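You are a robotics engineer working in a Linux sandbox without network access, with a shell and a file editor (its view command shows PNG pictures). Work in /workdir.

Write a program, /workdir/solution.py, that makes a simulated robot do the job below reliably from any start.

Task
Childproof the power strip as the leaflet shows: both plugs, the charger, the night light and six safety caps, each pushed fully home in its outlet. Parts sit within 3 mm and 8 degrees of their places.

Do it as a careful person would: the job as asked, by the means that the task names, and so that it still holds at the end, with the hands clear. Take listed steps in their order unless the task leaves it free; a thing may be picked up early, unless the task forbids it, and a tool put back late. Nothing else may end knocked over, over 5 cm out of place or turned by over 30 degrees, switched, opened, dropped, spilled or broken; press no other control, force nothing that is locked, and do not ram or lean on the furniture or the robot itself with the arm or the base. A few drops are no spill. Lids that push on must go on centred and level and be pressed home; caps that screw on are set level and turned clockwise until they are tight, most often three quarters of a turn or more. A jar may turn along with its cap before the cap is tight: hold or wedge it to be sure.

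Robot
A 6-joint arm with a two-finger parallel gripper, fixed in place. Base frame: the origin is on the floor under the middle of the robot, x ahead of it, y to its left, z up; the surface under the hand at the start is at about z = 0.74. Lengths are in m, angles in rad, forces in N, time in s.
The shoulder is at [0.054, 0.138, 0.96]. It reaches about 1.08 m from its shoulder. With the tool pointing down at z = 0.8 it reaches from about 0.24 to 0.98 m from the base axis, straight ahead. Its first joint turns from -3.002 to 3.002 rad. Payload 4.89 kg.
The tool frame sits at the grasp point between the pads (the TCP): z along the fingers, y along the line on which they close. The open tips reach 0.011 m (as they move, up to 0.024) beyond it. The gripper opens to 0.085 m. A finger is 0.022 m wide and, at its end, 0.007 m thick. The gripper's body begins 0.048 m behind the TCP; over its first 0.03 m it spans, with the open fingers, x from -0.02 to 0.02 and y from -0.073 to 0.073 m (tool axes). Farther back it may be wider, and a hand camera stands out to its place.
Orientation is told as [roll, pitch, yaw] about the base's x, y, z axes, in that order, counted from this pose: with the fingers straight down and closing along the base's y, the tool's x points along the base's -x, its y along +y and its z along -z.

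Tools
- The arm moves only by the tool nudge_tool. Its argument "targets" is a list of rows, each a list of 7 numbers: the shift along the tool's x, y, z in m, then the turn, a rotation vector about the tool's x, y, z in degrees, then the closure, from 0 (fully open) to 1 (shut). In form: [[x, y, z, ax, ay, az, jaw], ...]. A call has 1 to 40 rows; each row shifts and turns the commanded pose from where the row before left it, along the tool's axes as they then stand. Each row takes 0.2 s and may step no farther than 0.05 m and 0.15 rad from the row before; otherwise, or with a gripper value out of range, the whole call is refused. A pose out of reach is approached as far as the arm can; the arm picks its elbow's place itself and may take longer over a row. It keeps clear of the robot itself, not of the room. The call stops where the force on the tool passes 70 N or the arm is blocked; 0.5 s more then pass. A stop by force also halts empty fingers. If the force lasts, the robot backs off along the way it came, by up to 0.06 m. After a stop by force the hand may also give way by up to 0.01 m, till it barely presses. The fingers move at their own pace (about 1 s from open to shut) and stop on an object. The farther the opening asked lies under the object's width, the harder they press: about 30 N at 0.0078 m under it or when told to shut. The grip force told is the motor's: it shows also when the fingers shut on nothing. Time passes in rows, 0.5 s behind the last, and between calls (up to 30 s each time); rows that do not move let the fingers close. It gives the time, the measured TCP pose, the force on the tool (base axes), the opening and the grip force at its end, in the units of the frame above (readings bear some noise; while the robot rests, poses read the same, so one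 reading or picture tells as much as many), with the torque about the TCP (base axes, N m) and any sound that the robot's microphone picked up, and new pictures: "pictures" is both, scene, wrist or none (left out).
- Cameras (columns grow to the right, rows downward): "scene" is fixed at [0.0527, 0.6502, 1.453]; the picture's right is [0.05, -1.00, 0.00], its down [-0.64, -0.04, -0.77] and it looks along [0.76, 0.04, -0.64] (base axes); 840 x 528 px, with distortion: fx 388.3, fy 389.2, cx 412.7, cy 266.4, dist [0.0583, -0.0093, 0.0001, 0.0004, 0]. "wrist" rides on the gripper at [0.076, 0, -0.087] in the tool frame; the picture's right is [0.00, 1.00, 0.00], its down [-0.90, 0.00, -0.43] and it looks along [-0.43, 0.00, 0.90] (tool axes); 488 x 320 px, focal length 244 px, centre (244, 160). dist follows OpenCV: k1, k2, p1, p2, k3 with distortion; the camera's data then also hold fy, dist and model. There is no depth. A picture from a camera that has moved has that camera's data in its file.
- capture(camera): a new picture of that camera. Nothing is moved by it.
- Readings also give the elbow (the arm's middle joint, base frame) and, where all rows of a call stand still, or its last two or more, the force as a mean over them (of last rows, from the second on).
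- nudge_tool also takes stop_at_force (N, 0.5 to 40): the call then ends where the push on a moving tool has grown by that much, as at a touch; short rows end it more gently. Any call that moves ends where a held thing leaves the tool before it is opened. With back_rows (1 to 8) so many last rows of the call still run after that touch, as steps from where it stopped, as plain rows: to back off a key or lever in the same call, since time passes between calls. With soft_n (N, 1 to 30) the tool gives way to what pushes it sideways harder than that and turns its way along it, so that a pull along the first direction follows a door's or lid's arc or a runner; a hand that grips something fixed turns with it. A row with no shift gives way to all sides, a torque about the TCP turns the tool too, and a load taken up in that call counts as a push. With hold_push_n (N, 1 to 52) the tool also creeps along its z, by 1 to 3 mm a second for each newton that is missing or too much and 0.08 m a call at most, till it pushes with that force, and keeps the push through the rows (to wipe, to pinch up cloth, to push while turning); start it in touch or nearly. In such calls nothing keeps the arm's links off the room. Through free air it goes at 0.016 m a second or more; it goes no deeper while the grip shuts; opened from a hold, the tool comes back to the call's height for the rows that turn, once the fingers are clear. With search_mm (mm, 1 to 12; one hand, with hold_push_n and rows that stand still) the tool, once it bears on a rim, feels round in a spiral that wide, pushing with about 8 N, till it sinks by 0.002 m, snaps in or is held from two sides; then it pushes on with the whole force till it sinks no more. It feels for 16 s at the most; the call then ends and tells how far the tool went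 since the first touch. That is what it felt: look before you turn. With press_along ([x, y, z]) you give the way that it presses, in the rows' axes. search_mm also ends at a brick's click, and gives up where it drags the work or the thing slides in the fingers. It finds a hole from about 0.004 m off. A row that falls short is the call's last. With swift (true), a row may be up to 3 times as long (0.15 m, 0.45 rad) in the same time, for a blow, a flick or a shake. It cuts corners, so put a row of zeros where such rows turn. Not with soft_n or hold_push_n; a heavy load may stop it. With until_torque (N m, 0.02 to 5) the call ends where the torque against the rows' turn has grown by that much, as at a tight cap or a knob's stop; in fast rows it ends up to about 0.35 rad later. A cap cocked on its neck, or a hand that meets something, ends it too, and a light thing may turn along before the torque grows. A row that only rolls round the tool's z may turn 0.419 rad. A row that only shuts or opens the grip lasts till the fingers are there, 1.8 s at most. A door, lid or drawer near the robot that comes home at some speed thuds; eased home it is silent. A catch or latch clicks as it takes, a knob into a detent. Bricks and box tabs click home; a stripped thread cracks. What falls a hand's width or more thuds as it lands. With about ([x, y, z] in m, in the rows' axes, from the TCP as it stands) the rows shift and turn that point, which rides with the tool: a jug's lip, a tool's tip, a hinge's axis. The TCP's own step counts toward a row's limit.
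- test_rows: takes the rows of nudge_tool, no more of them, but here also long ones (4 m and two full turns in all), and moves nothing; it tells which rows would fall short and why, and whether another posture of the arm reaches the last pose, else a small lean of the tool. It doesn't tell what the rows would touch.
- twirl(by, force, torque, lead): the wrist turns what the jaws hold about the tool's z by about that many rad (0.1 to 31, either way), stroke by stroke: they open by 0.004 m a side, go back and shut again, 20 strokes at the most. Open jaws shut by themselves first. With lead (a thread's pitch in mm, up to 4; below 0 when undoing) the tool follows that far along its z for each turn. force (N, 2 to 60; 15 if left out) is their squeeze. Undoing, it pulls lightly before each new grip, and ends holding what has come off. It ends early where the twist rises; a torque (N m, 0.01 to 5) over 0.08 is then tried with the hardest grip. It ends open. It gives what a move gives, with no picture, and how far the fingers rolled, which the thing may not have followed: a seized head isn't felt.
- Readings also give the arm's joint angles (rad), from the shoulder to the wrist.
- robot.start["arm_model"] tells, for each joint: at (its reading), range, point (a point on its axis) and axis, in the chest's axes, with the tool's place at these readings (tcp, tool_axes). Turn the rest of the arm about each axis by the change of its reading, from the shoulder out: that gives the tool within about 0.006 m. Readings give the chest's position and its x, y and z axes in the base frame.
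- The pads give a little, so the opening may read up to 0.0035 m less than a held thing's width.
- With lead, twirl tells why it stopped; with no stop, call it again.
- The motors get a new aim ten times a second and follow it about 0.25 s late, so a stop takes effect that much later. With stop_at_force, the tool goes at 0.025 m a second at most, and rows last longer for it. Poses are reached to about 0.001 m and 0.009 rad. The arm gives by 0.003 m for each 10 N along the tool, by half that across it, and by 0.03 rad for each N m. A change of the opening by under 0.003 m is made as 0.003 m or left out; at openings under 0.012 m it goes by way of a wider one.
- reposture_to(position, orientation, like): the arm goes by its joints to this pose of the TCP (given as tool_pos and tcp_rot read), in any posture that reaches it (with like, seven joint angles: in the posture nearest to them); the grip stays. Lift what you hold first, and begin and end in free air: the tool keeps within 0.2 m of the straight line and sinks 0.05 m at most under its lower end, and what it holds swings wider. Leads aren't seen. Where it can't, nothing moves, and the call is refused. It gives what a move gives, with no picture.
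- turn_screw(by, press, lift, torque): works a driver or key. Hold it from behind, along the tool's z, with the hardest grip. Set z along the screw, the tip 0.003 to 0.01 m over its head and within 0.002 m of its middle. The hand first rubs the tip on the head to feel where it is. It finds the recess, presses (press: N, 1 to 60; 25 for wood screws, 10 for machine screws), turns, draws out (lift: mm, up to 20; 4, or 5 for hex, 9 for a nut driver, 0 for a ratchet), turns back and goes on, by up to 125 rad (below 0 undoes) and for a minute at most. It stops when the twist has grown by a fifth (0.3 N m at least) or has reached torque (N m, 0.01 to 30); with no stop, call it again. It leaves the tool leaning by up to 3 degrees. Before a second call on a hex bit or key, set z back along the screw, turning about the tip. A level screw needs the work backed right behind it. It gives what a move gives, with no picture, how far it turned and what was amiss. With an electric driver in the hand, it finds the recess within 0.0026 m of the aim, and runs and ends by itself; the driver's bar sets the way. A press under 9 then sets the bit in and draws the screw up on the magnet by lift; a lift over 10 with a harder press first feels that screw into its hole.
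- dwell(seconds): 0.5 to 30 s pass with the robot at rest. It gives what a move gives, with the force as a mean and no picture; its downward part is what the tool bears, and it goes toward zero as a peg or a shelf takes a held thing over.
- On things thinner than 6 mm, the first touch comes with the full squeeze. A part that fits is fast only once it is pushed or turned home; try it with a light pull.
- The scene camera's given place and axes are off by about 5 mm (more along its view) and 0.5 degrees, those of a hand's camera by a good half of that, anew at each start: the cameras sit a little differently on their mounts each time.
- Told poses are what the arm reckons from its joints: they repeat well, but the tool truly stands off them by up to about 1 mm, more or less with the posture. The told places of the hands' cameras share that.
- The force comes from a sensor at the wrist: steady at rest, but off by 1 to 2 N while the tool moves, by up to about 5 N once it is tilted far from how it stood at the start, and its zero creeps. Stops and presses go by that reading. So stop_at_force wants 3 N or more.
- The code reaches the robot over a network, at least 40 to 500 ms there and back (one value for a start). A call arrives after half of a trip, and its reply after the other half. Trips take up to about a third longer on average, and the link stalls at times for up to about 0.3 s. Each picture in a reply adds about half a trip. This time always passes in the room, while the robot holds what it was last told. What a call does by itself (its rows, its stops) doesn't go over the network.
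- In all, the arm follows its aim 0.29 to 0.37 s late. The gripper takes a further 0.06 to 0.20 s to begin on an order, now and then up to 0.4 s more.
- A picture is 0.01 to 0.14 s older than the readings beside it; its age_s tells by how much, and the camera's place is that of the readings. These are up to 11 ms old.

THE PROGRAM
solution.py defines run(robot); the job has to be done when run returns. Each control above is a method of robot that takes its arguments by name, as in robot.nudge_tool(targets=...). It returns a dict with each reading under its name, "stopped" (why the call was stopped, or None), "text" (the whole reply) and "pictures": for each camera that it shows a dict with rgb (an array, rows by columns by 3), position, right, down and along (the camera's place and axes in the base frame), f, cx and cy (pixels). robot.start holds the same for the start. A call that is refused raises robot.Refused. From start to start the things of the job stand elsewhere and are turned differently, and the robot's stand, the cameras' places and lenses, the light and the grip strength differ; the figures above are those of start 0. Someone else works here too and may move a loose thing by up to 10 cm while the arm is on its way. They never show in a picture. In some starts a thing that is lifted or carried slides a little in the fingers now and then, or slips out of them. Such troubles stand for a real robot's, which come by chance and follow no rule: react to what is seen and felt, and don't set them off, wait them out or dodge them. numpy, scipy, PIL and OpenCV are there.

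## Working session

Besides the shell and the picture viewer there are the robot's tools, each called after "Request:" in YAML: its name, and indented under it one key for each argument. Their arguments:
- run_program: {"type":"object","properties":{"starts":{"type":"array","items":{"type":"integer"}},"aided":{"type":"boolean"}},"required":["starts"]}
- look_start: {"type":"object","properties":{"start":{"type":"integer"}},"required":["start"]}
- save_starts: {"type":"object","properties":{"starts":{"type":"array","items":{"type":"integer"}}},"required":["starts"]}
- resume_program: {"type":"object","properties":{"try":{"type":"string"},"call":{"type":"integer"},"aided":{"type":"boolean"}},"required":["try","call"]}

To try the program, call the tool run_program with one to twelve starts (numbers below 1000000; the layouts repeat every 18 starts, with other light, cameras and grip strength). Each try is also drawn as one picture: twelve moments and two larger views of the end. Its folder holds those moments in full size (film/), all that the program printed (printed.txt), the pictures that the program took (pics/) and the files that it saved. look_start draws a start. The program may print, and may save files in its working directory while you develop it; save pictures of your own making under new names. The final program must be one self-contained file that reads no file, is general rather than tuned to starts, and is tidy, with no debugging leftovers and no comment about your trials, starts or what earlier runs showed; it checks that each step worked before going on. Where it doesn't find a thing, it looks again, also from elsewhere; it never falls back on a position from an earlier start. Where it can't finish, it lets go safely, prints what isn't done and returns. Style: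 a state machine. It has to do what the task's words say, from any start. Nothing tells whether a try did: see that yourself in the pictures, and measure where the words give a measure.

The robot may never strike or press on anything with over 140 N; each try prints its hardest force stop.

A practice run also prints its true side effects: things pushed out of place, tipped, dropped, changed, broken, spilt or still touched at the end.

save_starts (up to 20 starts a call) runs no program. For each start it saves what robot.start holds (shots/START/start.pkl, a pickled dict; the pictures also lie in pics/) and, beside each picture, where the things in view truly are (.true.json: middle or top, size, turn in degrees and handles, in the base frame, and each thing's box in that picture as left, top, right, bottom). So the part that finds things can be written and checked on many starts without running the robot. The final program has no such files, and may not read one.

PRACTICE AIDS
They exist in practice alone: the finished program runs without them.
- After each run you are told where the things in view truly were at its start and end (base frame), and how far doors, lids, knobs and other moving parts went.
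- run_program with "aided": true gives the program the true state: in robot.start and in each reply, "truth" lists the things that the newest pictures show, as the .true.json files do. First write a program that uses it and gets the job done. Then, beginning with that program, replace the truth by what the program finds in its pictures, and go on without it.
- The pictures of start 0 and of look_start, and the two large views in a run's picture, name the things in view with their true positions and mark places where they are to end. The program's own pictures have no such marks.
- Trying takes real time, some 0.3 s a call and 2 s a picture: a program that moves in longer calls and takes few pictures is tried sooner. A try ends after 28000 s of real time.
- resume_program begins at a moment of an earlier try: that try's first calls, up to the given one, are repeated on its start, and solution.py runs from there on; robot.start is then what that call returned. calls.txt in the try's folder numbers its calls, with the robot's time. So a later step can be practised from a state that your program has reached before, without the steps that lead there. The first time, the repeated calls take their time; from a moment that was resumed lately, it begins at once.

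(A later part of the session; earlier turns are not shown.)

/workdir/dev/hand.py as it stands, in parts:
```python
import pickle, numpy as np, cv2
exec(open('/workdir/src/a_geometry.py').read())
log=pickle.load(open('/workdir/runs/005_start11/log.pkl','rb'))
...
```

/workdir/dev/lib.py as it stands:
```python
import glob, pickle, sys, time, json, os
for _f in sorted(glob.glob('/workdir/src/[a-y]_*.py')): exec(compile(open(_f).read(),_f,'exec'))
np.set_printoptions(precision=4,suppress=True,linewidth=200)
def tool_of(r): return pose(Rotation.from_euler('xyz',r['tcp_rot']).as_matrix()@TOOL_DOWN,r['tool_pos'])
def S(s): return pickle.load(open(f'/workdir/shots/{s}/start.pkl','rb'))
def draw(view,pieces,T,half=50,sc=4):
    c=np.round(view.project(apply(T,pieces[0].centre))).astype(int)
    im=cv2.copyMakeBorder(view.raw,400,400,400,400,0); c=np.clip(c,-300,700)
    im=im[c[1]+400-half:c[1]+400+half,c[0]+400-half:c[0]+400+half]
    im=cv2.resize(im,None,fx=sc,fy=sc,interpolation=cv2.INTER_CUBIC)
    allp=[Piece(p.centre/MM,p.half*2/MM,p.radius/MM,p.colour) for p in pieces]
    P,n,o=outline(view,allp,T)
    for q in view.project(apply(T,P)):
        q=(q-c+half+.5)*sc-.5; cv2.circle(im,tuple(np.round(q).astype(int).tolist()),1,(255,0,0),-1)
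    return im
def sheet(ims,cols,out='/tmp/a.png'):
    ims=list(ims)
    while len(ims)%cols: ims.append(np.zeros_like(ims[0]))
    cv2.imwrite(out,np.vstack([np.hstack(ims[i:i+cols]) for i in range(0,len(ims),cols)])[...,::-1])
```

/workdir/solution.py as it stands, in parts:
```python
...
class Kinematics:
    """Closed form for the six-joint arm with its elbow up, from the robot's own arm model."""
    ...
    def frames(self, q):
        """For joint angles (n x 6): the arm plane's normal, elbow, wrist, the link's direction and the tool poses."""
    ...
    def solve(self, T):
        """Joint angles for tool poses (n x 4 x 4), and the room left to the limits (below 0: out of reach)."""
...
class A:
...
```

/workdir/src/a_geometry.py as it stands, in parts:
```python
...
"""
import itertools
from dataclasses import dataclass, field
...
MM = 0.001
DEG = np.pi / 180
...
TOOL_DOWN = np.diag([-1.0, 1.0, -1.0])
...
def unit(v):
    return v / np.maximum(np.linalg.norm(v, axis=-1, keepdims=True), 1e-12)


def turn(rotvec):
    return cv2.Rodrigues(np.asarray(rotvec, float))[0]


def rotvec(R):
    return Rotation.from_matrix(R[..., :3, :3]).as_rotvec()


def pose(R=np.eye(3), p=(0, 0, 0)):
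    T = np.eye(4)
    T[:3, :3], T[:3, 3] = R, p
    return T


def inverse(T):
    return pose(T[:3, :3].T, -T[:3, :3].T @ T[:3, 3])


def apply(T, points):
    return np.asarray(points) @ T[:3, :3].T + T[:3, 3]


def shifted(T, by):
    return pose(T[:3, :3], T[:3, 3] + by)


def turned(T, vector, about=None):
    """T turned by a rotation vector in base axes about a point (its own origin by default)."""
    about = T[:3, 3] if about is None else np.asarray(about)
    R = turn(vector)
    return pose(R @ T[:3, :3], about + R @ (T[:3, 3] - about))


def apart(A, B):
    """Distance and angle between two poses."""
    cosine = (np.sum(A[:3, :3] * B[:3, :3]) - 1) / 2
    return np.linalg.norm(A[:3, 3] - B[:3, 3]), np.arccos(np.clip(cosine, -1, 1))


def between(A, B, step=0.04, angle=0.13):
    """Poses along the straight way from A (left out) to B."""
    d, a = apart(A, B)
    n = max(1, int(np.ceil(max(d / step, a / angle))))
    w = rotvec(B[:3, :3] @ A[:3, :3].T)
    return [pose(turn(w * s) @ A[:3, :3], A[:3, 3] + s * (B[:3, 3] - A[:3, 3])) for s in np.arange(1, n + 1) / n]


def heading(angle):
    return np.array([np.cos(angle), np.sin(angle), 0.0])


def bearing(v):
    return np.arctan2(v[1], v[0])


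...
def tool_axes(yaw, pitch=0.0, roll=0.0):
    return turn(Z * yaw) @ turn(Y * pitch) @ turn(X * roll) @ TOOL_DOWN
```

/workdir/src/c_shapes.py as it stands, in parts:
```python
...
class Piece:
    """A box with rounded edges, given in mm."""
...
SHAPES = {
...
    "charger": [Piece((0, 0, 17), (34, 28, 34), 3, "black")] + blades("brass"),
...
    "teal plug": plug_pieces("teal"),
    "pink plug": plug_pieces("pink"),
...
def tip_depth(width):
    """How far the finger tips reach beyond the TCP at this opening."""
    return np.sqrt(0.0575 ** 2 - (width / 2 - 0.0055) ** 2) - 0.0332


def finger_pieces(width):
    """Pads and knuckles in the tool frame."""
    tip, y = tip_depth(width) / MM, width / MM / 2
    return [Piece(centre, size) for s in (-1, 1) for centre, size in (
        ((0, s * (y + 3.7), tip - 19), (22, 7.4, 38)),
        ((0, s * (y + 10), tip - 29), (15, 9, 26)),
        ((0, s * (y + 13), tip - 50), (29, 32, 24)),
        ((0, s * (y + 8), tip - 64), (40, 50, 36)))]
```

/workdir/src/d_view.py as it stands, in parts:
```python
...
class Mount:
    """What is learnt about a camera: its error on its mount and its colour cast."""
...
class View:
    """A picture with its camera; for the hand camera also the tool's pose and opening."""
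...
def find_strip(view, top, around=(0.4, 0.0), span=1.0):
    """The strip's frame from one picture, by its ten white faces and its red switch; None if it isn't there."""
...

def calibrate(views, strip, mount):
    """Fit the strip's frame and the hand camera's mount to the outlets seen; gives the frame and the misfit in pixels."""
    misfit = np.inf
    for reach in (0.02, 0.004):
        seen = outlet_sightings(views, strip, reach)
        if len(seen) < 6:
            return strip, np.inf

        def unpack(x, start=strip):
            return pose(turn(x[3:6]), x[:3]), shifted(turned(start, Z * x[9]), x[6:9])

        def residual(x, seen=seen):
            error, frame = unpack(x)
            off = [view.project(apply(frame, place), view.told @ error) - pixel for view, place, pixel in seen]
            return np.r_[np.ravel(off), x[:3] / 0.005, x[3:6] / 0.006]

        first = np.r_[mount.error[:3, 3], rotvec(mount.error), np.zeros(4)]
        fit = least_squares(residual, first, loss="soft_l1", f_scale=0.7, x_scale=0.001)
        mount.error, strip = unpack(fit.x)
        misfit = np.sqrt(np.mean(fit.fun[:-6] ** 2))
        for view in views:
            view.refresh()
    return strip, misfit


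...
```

```bash
cd /workdir
python3 - <<'E'
s=open('/workdir/src/c_shapes.py').read()
s=s[:s.index('def finger_pieces')]+'''def finger_pieces(width):
    """Pads, their ribs and the knuckles, in the tool frame."""
    tip, y = tip_depth(width) / MM, width / MM / 2
    return [Piece(centre, size) for s in (-1, 1) for centre, size in (
        ((0, s * (y + 3.8), tip - 19), (22, 7.6, 38)),
        ((0, s * (y + 11), tip - 31), (15, 8, 24)),
        ((0, s * (y + 7.5), tip - 46), (39, 13, 13)),
        ((0, s * (y + 17), tip - 51), (28, 30, 15)),
        ((0, s * (y + 8), tip - 68), (40, 50, 32)))]


@functools.lru_cache(maxsize=64)
def hand_balls(width):
    """Balls (centres in the tool frame, radii with a margin) that enclose the hand."""
    balls = []
    for number, piece in enumerate(finger_pieces(width)):
        step, margin = (0.008, 0.001) if number % 5 == 0 else (0.02, 0.004)
        axes = [np.linspace(-h, h, int(np.ceil(2 * h / step)) + 1) for h in piece.half]
        grid = np.array(list(itertools.product(*axes)))
        edge = np.sum(np.abs(grid) > piece.half - 1e-9, 1) >= 2
        balls += [(*p, margin) for p in piece.centre + grid[edge]]
    balls += [(0, y, z, 0.025) for y in (-0.052, -0.02, 0.02, 0.052) for z in (-0.07, -0.092)]
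    balls += [(0, 0, z, 0.047) for z in (-0.115, -0.145, -0.175, -0.205)]
    balls += [(0.082, 0, -0.102, 0.026), (0.055, 0, -0.12, 0.015)]
    balls += [(-0.043, y, -0.108, 0.026) for y in (-0.02, 0.02)]
    balls = np.array(balls)
    return balls[:, :3], balls[:, 3]


def corners_of(kind):
    return np.vstack([piece.skin for piece in SHAPES[kind]])


def top_of(kind):
    """The height of the surface that the fingers press on, over the face that meets the outlet."""
    return max(piece.centre[2] + piece.half[2] for piece in SHAPES[kind] if piece.sharp)


@functools.lru_cache(maxsize=None)
def rests_of(kind):
    """The ways a part can lie on a level top: its pose over the origin, and the rise needed to tip it out of that."""
    pieces, points = SHAPES[kind], corners_of(kind)
    mass = np.average([p.centre for p in pieces], 0, [p.half.prod() for p in pieces])
    rests = {}
    for axis in (X, Y):
        turns = [turn(axis * a * DEG) for a in range(360)]
        height = np.array([-((points - mass) @ R[2]).min() for R in turns])
        for a, R in enumerate(turns):
            rise = min(height[(a + s * np.arange(1, 16)) % 360].max() for s in (-1, 1)) - height[a]
            if height[a] <= height[np.arange(a - 4, a + 5) % 360].min() and rise > 0.0001:
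                T = pose(R, -R @ mass + Z * height[a])
                rests.setdefault(tuple(np.round(R[2], 2) + 0.0), (T, rise))
    return list(rests.values())
'''
open('/workdir/src/c_shapes.py','w').write(s)
s=open('/workdir/src/a_geometry.py').read().replace("import itertools","import functools\nimport itertools")
open('/workdir/src/a_geometry.py','w').write(s)
s=open('/workdir/src/d_view.py').read()
s=s.replace('def calibrate(views, strip, mount):\n    """Fit the strip\'s frame and the hand camera\'s mount to the outlets seen; gives the frame and the misfit in pixels."""',
'def calibrate(views, strip, mount, top, doubt):\n    """Fit the strip\'s frame and the hand camera\'s mount to the outlets seen; gives the frame and the misfit in pixels.\n\n    The strip\'s top is known to lie at the height top, give or take doubt.\n    """')
s=s.replace("x[:3] / 0.005, x[3:6] / 0.006]","x[:3] / 0.008, x[3:6] / 0.012, np.full(9, (frame[2, 3] - top) / doubt / 3)]").replace("fit.fun[:-6]","fit.fun[:2 * len(seen)]")
open('/workdir/src/d_view.py','w').write(s)
E
cat > src/g_arm.py <<'E'


# ------------------------------------------------------------------------------------------------ the arm

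class Trouble(Exception):
    """A step didn't go as planned."""


class Arm:
    """The robot's controls in terms of poses."""
    OPEN = 0.085

    def __init__(self, robot):
        self.robot, self.mount = robot, Mount()
        self.heard = ""
        self.read(robot.start)
        self.aim, self.opening = self.tool, self.OPEN

    def read(self, reply):
        self.tool = pose(Rotation.from_euler("xyz", reply["tcp_rot"]).as_matrix() @ TOOL_DOWN, reply["tool_pos"])
        self.width, self.squeeze = reply["grip_width"], reply["gripper_force"]
        self.stopped = reply.get("stopped")
        self.heard += str(reply.get("heard") or "")

    def follow(self, poses, **options):
        """Go through these poses, or as far as the robot's own stops allow."""
        closure = float(np.clip(1 - self.opening / self.OPEN, 0, 1))
        for first in range(0, len(poses), 40):
            rows = []
            for T in poses[first:first + 40]:
                step = inverse(self.aim) @ T
                rows.append([*step[:3, 3].tolist(), *(rotvec(step) / DEG).tolist(), closure])
                self.aim = T
            try:
                self.read(self.robot.nudge_tool(targets=rows, **options))
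            except self.robot.Refused as refusal:
                self.aim = self.tool
                raise Trouble(f"the robot refused a move: {refusal}")
            if self.stopped or "hold_push_n" in options:
                self.aim = self.tool
                return

    def travel(self, poses):
        """Go through these poses in free air and check that the arm got there."""
        self.follow(poses)
        distance, angle = apart(self.tool, poses[-1])
        if self.stopped or distance > 0.01 or angle > 0.06:
            self.aim = self.tool
            raise Trouble(f"a move fell short: {self.stopped}")

    def shift(self, by, step=0.02):
        self.travel(between(self.aim, shifted(self.aim, by), step))

    def settle(self):
        """Take out what is left between the measured pose and the aim."""
        goal = self.aim
        for _ in range(2):
            shift, spin = goal[:3, 3] - self.tool[:3, 3], rotvec(goal @ inverse(self.tool))
            if np.abs(shift).max() < 0.00065 and np.abs(spin).max() < 0.006:
                return
            self.follow(between(goal, shifted(turned(goal, spin), shift)))
            self.aim = goal

    def feel_down(self, depth, force):
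        """Go down until the hand meets something; tells whether it did."""
        self.follow(between(self.aim, shifted(self.aim, -Z * depth), 0.003), stop_at_force=force)
        return bool(self.stopped)

    def push_down(self, force, rows, **options):
        self.follow([self.aim] * rows, hold_push_n=force, press_along=(-self.aim[2, :3]).tolist(), **options)

    def set_opening(self, opening):
        self.opening = opening
        self.follow([self.aim])

    def lowest_tip(self, tool=None):
        """The middle of the finger tips' lowest edge."""
        tool = self.tool if tool is None else tool
        return apply(tool, [np.clip(-tool[2, 0] * 0.1, -0.0105, 0.0105), 0, tip_depth(self.width)])

    def picture(self):
        return View(self.robot.capture(camera="wrist")["pictures"]["wrist"], self.mount, self.tool, self.width)

    def scene(self):
        return View(self.robot.capture(camera="scene")["pictures"]["scene"], Mount())
E
cat > src/h_space.py <<'E'


# ------------------------------------------------------------------------- free space, ways and viewpoints

CAMERA_PLACE, CAMERA_SIGHT = np.array([0.076, 0, -0.087]), unit(np.array([-0.33, 0, 0.944]))


class Space:
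    """The table top and the solids on it, as they bear on the arm."""

    def __init__(self, kinematics, floor, solids):
        self.kinematics, self.floor = kinematics, floor
        self.solids = [(piece, inverse(T), apply(T, piece.centre), np.linalg.norm(piece.half)) for piece, T in solids]

    def distance(self, points, radii=0.0):
        """For groups of balls (n x m x 3): the least gap of each group to the solids, up to about 3 cm."""
        radii = np.broadcast_to(radii, points.shape[:2])
        middle = points.mean(1)
        size = (np.linalg.norm(points - middle[:, None], axis=2) + radii).max(1)
        gap = np.full(len(points), 0.03)
        for piece, to_piece, *_ in self.solids:
            near = piece.distance(apply(to_piece, middle)) < size + 0.03
            if near.any():
                gap[near] = np.minimum(gap[near], (piece.distance(apply(to_piece, points[near])) - radii[near]).min(1))
        return gap

    def clearance(self, poses, width, load=None):
        """For tool poses: the room left to the arm's limits, and the gap round the arm (and the points of its load)."""
        poses = np.asarray(poses).reshape(-1, 4, 4)
        q, room = self.kinematics.solve(poses)
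        gap = np.full(len(poses), -1.0)
        good = room > 0
        if good.any():
            T = poses[good]
            centres, radii = hand_balls(round(width, 3))
            if load is not None:
                centres, radii = np.vstack([centres, load]), np.r_[radii, np.zeros(len(load))]
            hand = centres @ T[:, :3, :3].transpose(0, 2, 1) + T[:, None, :3, 3]
            pads = centres[:, 2] > -0.04
            side, elbow, wrist, link, _ = self.kinematics.frames(q[good])
            bend = wrist + self.kinematics.offset * side
            arm = np.stack([bend + self.kinematics.link * link, bend + 0.05 * link, bend - 0.02 * link, (bend + wrist) / 2,
                            wrist - 0.02 * side, 0.75 * wrist + 0.25 * elbow, 0.5 * (wrist + elbow)], 1)
            groups = [(hand[:, pads], radii[pads]), (hand[:, ~pads], radii[~pads]), (arm, 0.065)]
            gaps = [self.distance(p, r) for p, r in groups] + [(p[..., 2] - r).min(1) - self.floor for p, r in groups[1:]]
            low = (groups[0][0][..., 2] - groups[0][1]).min(1) - self.floor
            gap[good] = np.min(gaps + [np.where(low > -0.009, 0.03, low)], 0)
        return room, gap

    def passable(self, poses, width, load, margin):
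        """Whether the arm can go through these poses; near their ends it may be as tight as it is there."""
        poses = np.array(poses)
        q, _ = self.kinematics.solve(poses)
        room, gap = self.clearance(poses, width, load)
        if room[1:].min() <= 0 or np.abs(np.diff(q, axis=0)).max() > 0.45:
            return False
        centres = hand_balls(round(width, 3))[0] if load is None else np.vstack([hand_balls(round(width, 3))[0], load])
        gap = np.minimum(gap, (poses[:, 2, :3] @ centres.T + poses[:, 2, 3:]).min(1) - self.floor)
        along = np.r_[0, np.cumsum(np.linalg.norm(np.diff(poses[:, :3, 3], axis=0), axis=1))]
        need = np.minimum(margin, np.minimum(gap[0] + 0.1 * along, gap[-1] + 0.1 * (along[-1] - along)) - 0.002)
        return bool(np.all(gap[1:] >= need[1:]))

    def swing(self, A, B, straight, pace):
        """Poses from A (left out) to B with the joints turning evenly; if straight, the TCP keeps to the line."""
        q = self.kinematics.solve([A, B])[0]
        count = int(max(np.abs(q[1] - q[0]).max() / (0.14 * pace), apart(A, B)[0] / (0.045 * pace))) + 1
        while True:
            s = np.linspace(0, 1, count + 1)[:, None]
            poses = self.kinematics.frames(q[0] + s * (q[1] - q[0]))[-1]
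            if straight:
                poses[:, :3, 3] = A[:3, 3] + s * (B[:3, 3] - A[:3, 3])
            poses[0], poses[-1] = A, B
            steps = np.array([apart(a, b) for a, b in zip(poses, poses[1:])])
            excess = (steps / [0.045 * pace, 0.14 * pace]).max()
            if excess <= 1:
                return list(poses[1:])
            if count > 400:
                return None
            count = int(count * min(excess, 1.5)) + 1

    def over(self, T, height):
        """A pose above T, at least this high, drawn in toward the robot as far as the reach demands."""
        up = shifted(T, Z * max(0.0, height - T[2, 3]))
        inward = -heading(bearing(T[:3, 3] - self.kinematics.origin))
        options = [shifted(up, inward * d) for d in np.arange(0, 0.3, 0.01)]
        return options[int(np.argmax(self.kinematics.solve(options)[1] > 0.01))]

    def way(self, A, B, width, load=None):
        """A clear way for the tool from A to B, as low as will do; None if there is none."""
        pace = 1.0 if load is None else 0.6
        heights = self.floor + np.array([0, 0.08, 0.11, 0.15, 0.2, 0.27, 0.35])
        for margin, height, straight in itertools.product((0.02, 0.008), heights, (True, False)):
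            a, b = self.over(A, height), self.over(B, height)
            middle = self.swing(a, b, straight, pace)
            if middle is None:
                continue
            rise = between(A, a, 0.04 * pace) if apart(A, a)[0] > 0.001 else []
            fall = between(b, B, 0.03 * pace) if apart(B, b)[0] > 0.001 else []
            poses = rise + middle + fall + ([] if fall else [B])
            fine = [A] + [T for pair in zip([A] + poses, poses) for T in between(*pair, 0.012, 0.08)]
            if self.passable(fine, width, load, margin):
                return poses
        return None

    def viewpoints(self, target, distance, here, cost, margin=0.015):
        """Tool poses from which the hand camera sees the target, the best first; cost rates the directions to it."""
        axes = np.array([tool_axes(yaw * DEG, pitch * DEG, roll * DEG) for yaw in range(-180, 180, 15)
                         for pitch in range(-40, 61, 10) for roll in (-30, 0, 30)])
        sight = axes @ CAMERA_SIGHT
        poses = np.tile(np.eye(4), (len(axes), 1, 1))
        poses[:, :3, :3], poses[:, :3, 3] = axes, target - distance * sight - axes @ CAMERA_PLACE
        room, gap = self.clearance(poses, Arm.OPEN)
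        rays = target - np.linspace(0.035, distance, 10)[:, None] * sight[:, None]
        hidden = np.clip(0.015 - self.distance(rays), 0, 0.03) * 100
        travel = np.abs(self.kinematics.solve(poses)[0] - self.kinematics.solve(here)[0]).max(1)
        total = cost(sight, axes) + hidden + 0.15 * travel + 0.3 * np.abs(axes[:, 2, 1]) + 3 * np.clip(0.1 - room, 0, 1)
        usable = (room > 0.02) & (gap > margin) & (poses[:, 2, 3] > self.floor + 0.06)
        return [poses[i] for i in np.argsort(total) if usable[i]]
E
cat > dev/t7.py <<'E'

import pickle
def run(robot):
    arm=Arm(robot); kin=Kinematics(robot.start); log={'start':robot.start,'views':[]}
    strip=find_strip(View(robot.start['pictures']['scene'],Mount()),.772); log['strip']=strip
    sp=Space(kin,.74,[(Piece((0,0,40),(3000,3000,140)),strip),(Piece((0,320,120),(900,400,300)),strip)])
    def go(ps):
        for T in ps[:6]:
            w=sp.way(arm.aim,T,.085)
            if w: arm.travel(w); break
        else: print('no way'); return
        c=robot.capture(camera='wrist'); log['views'].append((c['pictures']['wrist'],arm.tool,arm.width,c.get('truth')))
    for u,v in ((0,-.04),(-.3,-.17),(-.33,.12),(0,.1),(.33,.1),(.3,-.17),(0,-.2)):
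        cost=lambda s,a: 2*np.abs(-s[:,2]-np.cos(.3))+.8*np.linalg.norm(unit(a[:,:,1]*[1,1,0])+strip[:3,0],axis=1)+3*(1+s[:,2])
        go(sp.viewpoints(apply(strip,[u,v,-.032]),.42,arm.aim,cost))
    pickle.dump(log,open('log.pkl','wb'))
E
cat src/[a-h]_*.py dev/t7.py > solution.py; python3 -c "
exec(open('/workdir/dev/lib.py').read())
for k in SHAPES: print(k,[(T[2,:3].round(2).tolist(),round(r*1e3,1),round(T[2,3]*1e3,1)) for T,r in rests_of(k)])
print(len(hand_balls(.03)[0]))"
```

```text
cap [([0.0, 0.0, 1.0], np.float64(0.3), np.float64(16.0)), ([0.0, 0.82, 0.57], np.float64(0.9), np.float64(11.9)), ([0.0, 0.77, -0.64], np.float64(0.6), np.float64(12.8)), ([0.0, 0.0, -1.0], np.float64(0.7), np.float64(14.0)), ([0.0, -0.77, -0.64], np.float64(0.6), np.float64(12.8)), ([0.0, -0.82, 0.57], np.float64(0.9), np.float64(11.9)), ([-0.87, 0.0, 0.5], np.float64(0.8), np.float64(14.3)), ([-0.87, 0.0, -0.5], np.float64(0.3), np.float64(15.7)), ([0.87, 0.0, -0.5], np.float64(0.3), np.float64(15.7)), ([0.87, 0.0, 0.5], np.float64(0.8), np.float64(14.3))]
charger [([0.0, 0.0, 1.0], np.float64(0.2), np.float64(16.0)), ([0.0, 1.0, 0.0], np.float64(3.1), np.float64(14.0)), ([0.0, 0.0, -1.0], np.float64(2.3), np.float64(34.0)), ([0.0, -1.0, -0.0], np.float64(3.1), np.float64(14.0)), ([-1.0, 0.0, 0.0], np.float64(3.0), np.float64(17.0)), ([1.0, 0.0, -0.0], np.float64(3.0), np.float64(17.0))]
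night light [([0.0, 0.0, 1.0], np.float64(0.1), np.float64(16.0)), ([0.0, 1.0, 0.0], np.float64(3.1), np.float64(18.0)), ([0.0, 0.0, -1.0], np.float64(1.5), np.float64(46.0)), ([0.0, -1.0, -0.0], np.float64(3.1), np.float64(18.0)), ([-1.0, 0.0, -0.03], np.float64(2.8), np.float64(20.3)), ([1.0, 0.0, -0.03], np.float64(2.8), np.float64(20.3))]
teal plug [([0.0, 0.0, 1.0], np.float64(0.2), np.float64(16.0)), ([0.0, 1.0, 0.0], np.float64(2.3), np.float64(9.0)), ([0.0, -1.0, -0.0], np.float64(2.3), np.float64(9.0)), ([-1.0, 0.0, 0.0], np.float64(2.2), np.float64(13.0)), ([1.0, 0.0, -0.0], np.float64(2.2), np.float64(13.0))]
pink plug [([0.0, 0.0, 1.0], np.float64(0.2), np.float64(16.0)), ([0.0, 1.0, 0.0], np.float64(2.3), np.float64(9.0)), ([0.0, -1.0, -0.0], np.float64(2.3), np.float64(9.0)), ([-1.0, 0.0, 0.0], np.float64(2.2), np.float64(13.0)), ([1.0, 0.0, -0.0], np.float64(2.2), np.float64(13.0))]
208
```

Request:
run_program:
  starts: [3]
  aided: true

```text
start 3: the program ran to its end; ended at 23 s after 14 calls; force stops 0; side effects: none; picture: runs/009_start3/film.png
truly, at the start (base frame, m): safety cap middle [0.483, 0.42, 0.755], turned 107.0 degrees; safety cap middle [0.895, 0.493, 0.755], turned 149.0 degrees; safety cap middle [0.803, 0.583, 0.755], turned -49.0 degrees; safety cap middle [0.45, 0.63, 0.755], turned 29.0 degrees; safety cap middle [0.684, 0.413, 0.755], turned -138.0 degrees; safety cap middle [0.669, 0.622, 0.755], turned 139.0 degrees; phone charger middle [0.928, 0.208, 0.754], turned -45.0 degrees; night light middle [0.858, 0.13, 0.758], turned -82.0 degrees; baby monitor plug middle [0.726, 0.655, 0.749], turned -98.0 degrees; sound machine plug middle [1.058, 0.32, 0.749], turned 39.0 degrees
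truly, at the end (base frame, m): safety cap middle [0.483, 0.42, 0.755], turned 107.0 degrees; safety cap middle [0.895, 0.493, 0.755], turned 149.0 degrees; safety cap middle [0.803, 0.583, 0.755], turned -49.0 degrees; safety cap middle [0.45, 0.63, 0.755], turned 29.0 degrees; safety cap middle [0.684, 0.413, 0.755], turned -138.0 degrees; safety cap middle [0.669, 0.622, 0.755], turned 139.0 degrees; phone charger middle [0.928, 0.208, 0.754], turned -45.0 degrees; night light middle [0.858, 0.13, 0.758], turned -82.0 degrees; baby monitor plug middle [0.726, 0.655, 0.749], turned -98.0 degrees; sound machine plug middle [1.058, 0.32, 0.749], turned 39.0 degrees; cap holder middle [0.59, 0.591, 0.75], turned -45.0 degrees
```

```bash
cd /workdir; wc -l src/*.py dev/*.py; cat src/a_geometry.py src/b_kin.py src/c_shapes.py
```

```text
   88 src/a_geometry.py
   60 src/b_kin.py
  109 src/c_shapes.py
  239 src/d_view.py
  130 src/e_fit.py
   85 src/g_arm.py
  118 src/h_space.py
   28 dev/armA.py
   66 dev/ba0.py
   20 dev/ba1.py
   19 dev/col.py
   11 dev/crop.py
   29 dev/dims.py
   18 dev/hand.py
   19 dev/lib.py
   11 dev/mont.py
   21 dev/plate.py
   56 dev/t1.py
   12 dev/t2.py
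   22 dev/t3.py
   24 dev/t4.py
   45 dev/t5.py
   60 dev/t6.py
   16 dev/t7.py
 1306 total
"""Childproof a power strip as its leaflet shows.

The program is a state machine (class Job).  It finds the strip, calibrates the hand camera on the outlets
and then takes the parts in the leaflet's order: look, plan a grip, pick, turn upright, insert, press home,
check.  Lengths are in metres; a pose is a 4 x 4 matrix in the base frame.
"""
import functools
import itertools
from dataclasses import dataclass, field

import cv2
import numpy as np
from scipy.optimize import least_squares
from scipy.spatial.transform import Rotation

MM = 0.001
DEG = np.pi / 180
X, Y, Z = np.eye(3)
TOOL_DOWN = np.diag([-1.0, 1.0, -1.0])


# ---------------------------------------------------------------------------------------------- geometry

def unit(v):
    return v / np.maximum(np.linalg.norm(v, axis=-1, keepdims=True), 1e-12)


def turn(rotvec):
    return cv2.Rodrigues(np.asarray(rotvec, float))[0]


def rotvec(R):
    return Rotation.from_matrix(R[..., :3, :3]).as_rotvec()


def pose(R=np.eye(3), p=(0, 0, 0)):
    T = np.eye(4)
    T[:3, :3], T[:3, 3] = R, p
    return T


def inverse(T):
    return pose(T[:3, :3].T, -T[:3, :3].T @ T[:3, 3])


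def apply(T, points):
    return np.asarray(points) @ T[:3, :3].T + T[:3, 3]


def shifted(T, by):
    return pose(T[:3, :3], T[:3, 3] + by)


def turned(T, vector, about=None):
    """T turned by a rotation vector in base axes about a point (its own origin by default)."""
    about = T[:3, 3] if about is None else np.asarray(about)
    R = turn(vector)
    return pose(R @ T[:3, :3], about + R @ (T[:3, 3] - about))


def apart(A, B):
    """Distance and angle between two poses."""
    cosine = (np.sum(A[:3, :3] * B[:3, :3]) - 1) / 2
    return np.linalg.norm(A[:3, 3] - B[:3, 3]), np.arccos(np.clip(cosine, -1, 1))


def between(A, B, step=0.04, angle=0.13):
    """Poses along the straight way from A (left out) to B."""
    d, a = apart(A, B)
    n = max(1, int(np.ceil(max(d / step, a / angle))))
    w = rotvec(B[:3, :3] @ A[:3, :3].T)
    return [pose(turn(w * s) @ A[:3, :3], A[:3, 3] + s * (B[:3, 3] - A[:3, 3])) for s in np.arange(1, n + 1) / n]


def heading(angle):
    return np.array([np.cos(angle), np.sin(angle), 0.0])


def bearing(v):
    return np.arctan2(v[1], v[0])


def wrap(angle):
    return (angle + np.pi) % (2 * np.pi) - np.pi


def tool_axes(yaw, pitch=0.0, roll=0.0):
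    return turn(Z * yaw) @ turn(Y * pitch) @ turn(X * roll) @ TOOL_DOWN


# -------------------------------------------------------------------------------------------- kinematics

class Kinematics:
    """Closed form for the six-joint arm with its elbow up, from the robot's own arm model."""

    def __init__(self, start):
        model = start["arm_model"]
        joints = [0, 1, 3, 4, 5, 6]
        self.low, self.high = np.array(model["range"])[joints].T
        base, shoulder, elbow, wrist, bend, flange = np.array(model["point"])[joints]
        side = np.array(model["axis"][1])
        self.origin = np.array(start["chest position"]) + base
        self.upper = np.linalg.norm(np.cross(elbow - shoulder, side))
        self.fore = np.linalg.norm(np.cross(wrist - elbow, side))
        self.offset = (bend - base) @ side
        self.link = abs((flange - bend) @ np.array(model["axis"][5]))
        self.hand = (np.array(model["tcp"]) - bend) @ np.array(model["axis"][6])

    def frames(self, q):
        """For joint angles (n x 6): the arm plane's normal, elbow, wrist, the link's direction and the tool poses."""
        q = np.atleast_2d(q)
        c, s = np.cos(q[..., None]), np.sin(q[..., None])
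        out, side = c[:, 0] * X + s[:, 0] * Y, c[:, 0] * Y - s[:, 0] * X
        a = (q[:, 1] + q[:, 2])[:, None]
        b = a - q[:, 3:4]
        elbow = self.origin + self.upper * (s[:, 1] * out + c[:, 1] * Z)
        wrist = elbow + self.fore * (np.sin(a) * out + np.cos(a) * Z)
        link = np.cos(b) * out - np.sin(b) * Z
        z = c[:, 4] * side - s[:, 4] * (np.cos(b) * Z + np.sin(b) * out)
        x = -c[:, 5] * link - s[:, 5] * np.cross(z, link)
        T = np.tile(np.eye(4), (len(q), 1, 1))
        T[:, :3, 0], T[:, :3, 1], T[:, :3, 2] = x, np.cross(z, x), z
        T[:, :3, 3] = wrist + self.offset * side + self.link * link + self.hand * z
        return side, elbow, wrist, link, T

    def solve(self, T):
        """Joint angles for tool poses (n x 4 x 4), and the room left to the limits (below 0: out of reach)."""
        T = np.asarray(T).reshape(-1, 4, 4)
        x, z = T[:, :3, 0], T[:, :3, 2]
        w = T[:, :3, 3] - self.hand * z - self.origin
        radius = np.maximum(np.hypot(w[:, 0], w[:, 1]), self.offset + 1e-6)
        q0 = np.arctan2(w[:, 1], w[:, 0]) - np.arcsin(self.offset / radius)
        out = np.cos(q0)[:, None] * X + np.sin(q0)[:, None] * Y
        side = np.cross(Z, out)
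        q4 = np.arccos(np.clip(np.sum(z * side, 1), -1, 1))
        b = np.arctan2(-np.sum(z * out, 1), -z[:, 2])
        link = np.cos(b)[:, None] * out - np.sin(b)[:, None] * Z
        q5 = np.arctan2(-np.sum(x * np.cross(z, link), 1), -np.sum(x * link, 1))
        wrist = w - self.link * link
        r, h = np.sum(wrist * out, 1), wrist[:, 2]
        span = np.hypot(r, h)
        q2 = np.arccos(np.clip((span ** 2 - self.upper ** 2 - self.fore ** 2) / (2 * self.upper * self.fore), -1, 1))
        q1 = np.arctan2(r, h) - np.arctan2(self.fore * np.sin(q2), self.upper + self.fore * np.cos(q2))
        q = np.stack([q0, q1, q2, q1 + q2 - b, q4, q5], 1)
        room = np.minimum(q - self.low, self.high - q).min(1) - 0.03
        room = np.minimum(room, np.minimum(q4, np.pi - q4) - 0.35)
        room = np.minimum(room, 5 * np.minimum(self.upper + self.fore - 0.006 - span, span - 0.25))
        return q, room


# ------------------------------------------------------------------------------------------------ shapes

CORNERS = np.array(list(itertools.product((-1.0, 1.0), repeat=3)))
ROUNDING = unit(np.array([[1.0, 0, 0], [0, 1, 0], [0, 0, 1], [1, 1, 0], [1, 0, 1], [0, 1, 1]]))


class Piece:
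    """A box with rounded edges, given in mm."""

    def __init__(self, centre, size, radius=0.0, colour=None, sharp=True):
        self.centre, self.half, self.radius = np.array(centre) * MM, np.array(size) * MM / 2, radius * MM
        self.colour, self.sharp = colour, sharp
        self.core = self.centre + CORNERS * (self.half - self.radius)
        skin = self.core[:, None] + CORNERS[:, None] * ROUNDING * self.radius
        self.skin = skin.reshape(-1, 3) if radius else self.core

    def distance(self, points):
        d = np.abs(points - self.centre) - (self.half - self.radius)
        return np.linalg.norm(np.maximum(d, 0), axis=-1) + np.minimum(d.max(-1), 0) - self.radius

    def blocks(self, eye, points):
        """Which of the points the piece hides from the eye."""
        half = self.half - 0.3 * self.radius
        ray = np.where(np.abs(points - eye) < 1e-9, 1e-9, points - eye)
        a, b = (self.centre - half - eye) / ray, (self.centre + half - eye) / ray
        enter, leave = np.minimum(a, b).max(1), np.maximum(a, b).min(1)
        return (enter < leave) & (enter < 0.999) & (leave > 0)


BLADE = 16.0


def blades(colour):
    return [Piece((x, 0, -BLADE / 2), (1.5, 6.4, BLADE), 0, colour, sharp=colour == "white") for x in (-6.35, 6.35)]


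def plug_pieces(colour):
    return [Piece((0, 0, 14), (26, 18, 28), 3, colour), Piece((0, 0, 32.5), (8, 8, 15), 3.5, colour, sharp=False)] + blades("brass")


SHAPES = {
    "cap": [Piece((0, 0, 1.3), (34, 30, 2.6), 1, "white"), Piece((0, 0, 7.5), (22, 12, 13), 2, "white")] + blades("white"),
    "charger": [Piece((0, 0, 17), (34, 28, 34), 3, "black")] + blades("brass"),
    "night light": [Piece((0, 0, 30), (38, 36, 32), 9, "yellow"), Piece((0, 0, 7), (40, 36, 14), 4, "white")] + blades("brass"),
    "teal plug": plug_pieces("teal"),
    "pink plug": plug_pieces("pink"),
}


def tip_depth(width):
    """How far the finger tips reach beyond the TCP at this opening."""
    return np.sqrt(0.0575 ** 2 - (width / 2 - 0.0055) ** 2) - 0.0332


def finger_pieces(width):
    """Pads, their ribs and the knuckles, in the tool frame."""
    tip, y = tip_depth(width) / MM, width / MM / 2
    return [Piece(centre, size) for s in (-1, 1) for centre, size in (
        ((0, s * (y + 3.8), tip - 19), (22, 7.6, 38)),
        ((0, s * (y + 11), tip - 31), (15, 8, 24)),
        ((0, s * (y + 7.5), tip - 46), (39, 13, 13)),
        ((0, s * (y + 17), tip - 51), (28, 30, 15)),
        ((0, s * (y + 8), tip - 68), (40, 50, 32)))]


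@functools.lru_cache(maxsize=64)
def hand_balls(width):
    """Balls (centres in the tool frame, radii with a margin) that enclose the hand."""
    balls = []
    for number, piece in enumerate(finger_pieces(width)):
        step, margin = (0.008, 0.001) if number % 5 == 0 else (0.02, 0.004)
        axes = [np.linspace(-h, h, int(np.ceil(2 * h / step)) + 1) for h in piece.half]
        grid = np.array(list(itertools.product(*axes)))
        edge = np.sum(np.abs(grid) > piece.half - 1e-9, 1) >= 2
        balls += [(*p, margin) for p in piece.centre + grid[edge]]
    balls += [(0, y, z, 0.025) for y in (-0.052, -0.02, 0.02, 0.052) for z in (-0.07, -0.092)]
    balls += [(0, 0, z, 0.047) for z in (-0.115, -0.145, -0.175, -0.205)]
    balls += [(0.082, 0, -0.102, 0.026), (0.055, 0, -0.12, 0.015)]
    balls += [(-0.043, y, -0.108, 0.026) for y in (-0.02, 0.02)]
    balls = np.array(balls)
    return balls[:, :3], balls[:, 3]


def corners_of(kind):
    return np.vstack([piece.skin for piece in SHAPES[kind]])


def top_of(kind):
    """The height of the surface that the fingers press on, over the face that meets the outlet."""
    return max(piece.centre[2] + piece.half[2] for piece in SHAPES[kind] if piece.sharp)


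@functools.lru_cache(maxsize=None)
def rests_of(kind):
    """The ways a part can lie on a level top: its pose over the origin, and the rise needed to tip it out of that."""
    pieces, points = SHAPES[kind], corners_of(kind)
    mass = np.average([p.centre for p in pieces], 0, [p.half.prod() for p in pieces])
    rests = {}
    for axis in (X, Y):
        turns = [turn(axis * a * DEG) for a in range(360)]
        height = np.array([-((points - mass) @ R[2]).min() for R in turns])
        for a, R in enumerate(turns):
            rise = min(height[(a + s * np.arange(1, 16)) % 360].max() for s in (-1, 1)) - height[a]
            if height[a] <= height[np.arange(a - 4, a + 5) % 360].min() and rise > 0.0001:
                T = pose(R, -R @ mass + Z * height[a])
                rests.setdefault(tuple(np.round(R[2], 2) + 0.0), (T, rise))
    return list(rests.values())
```

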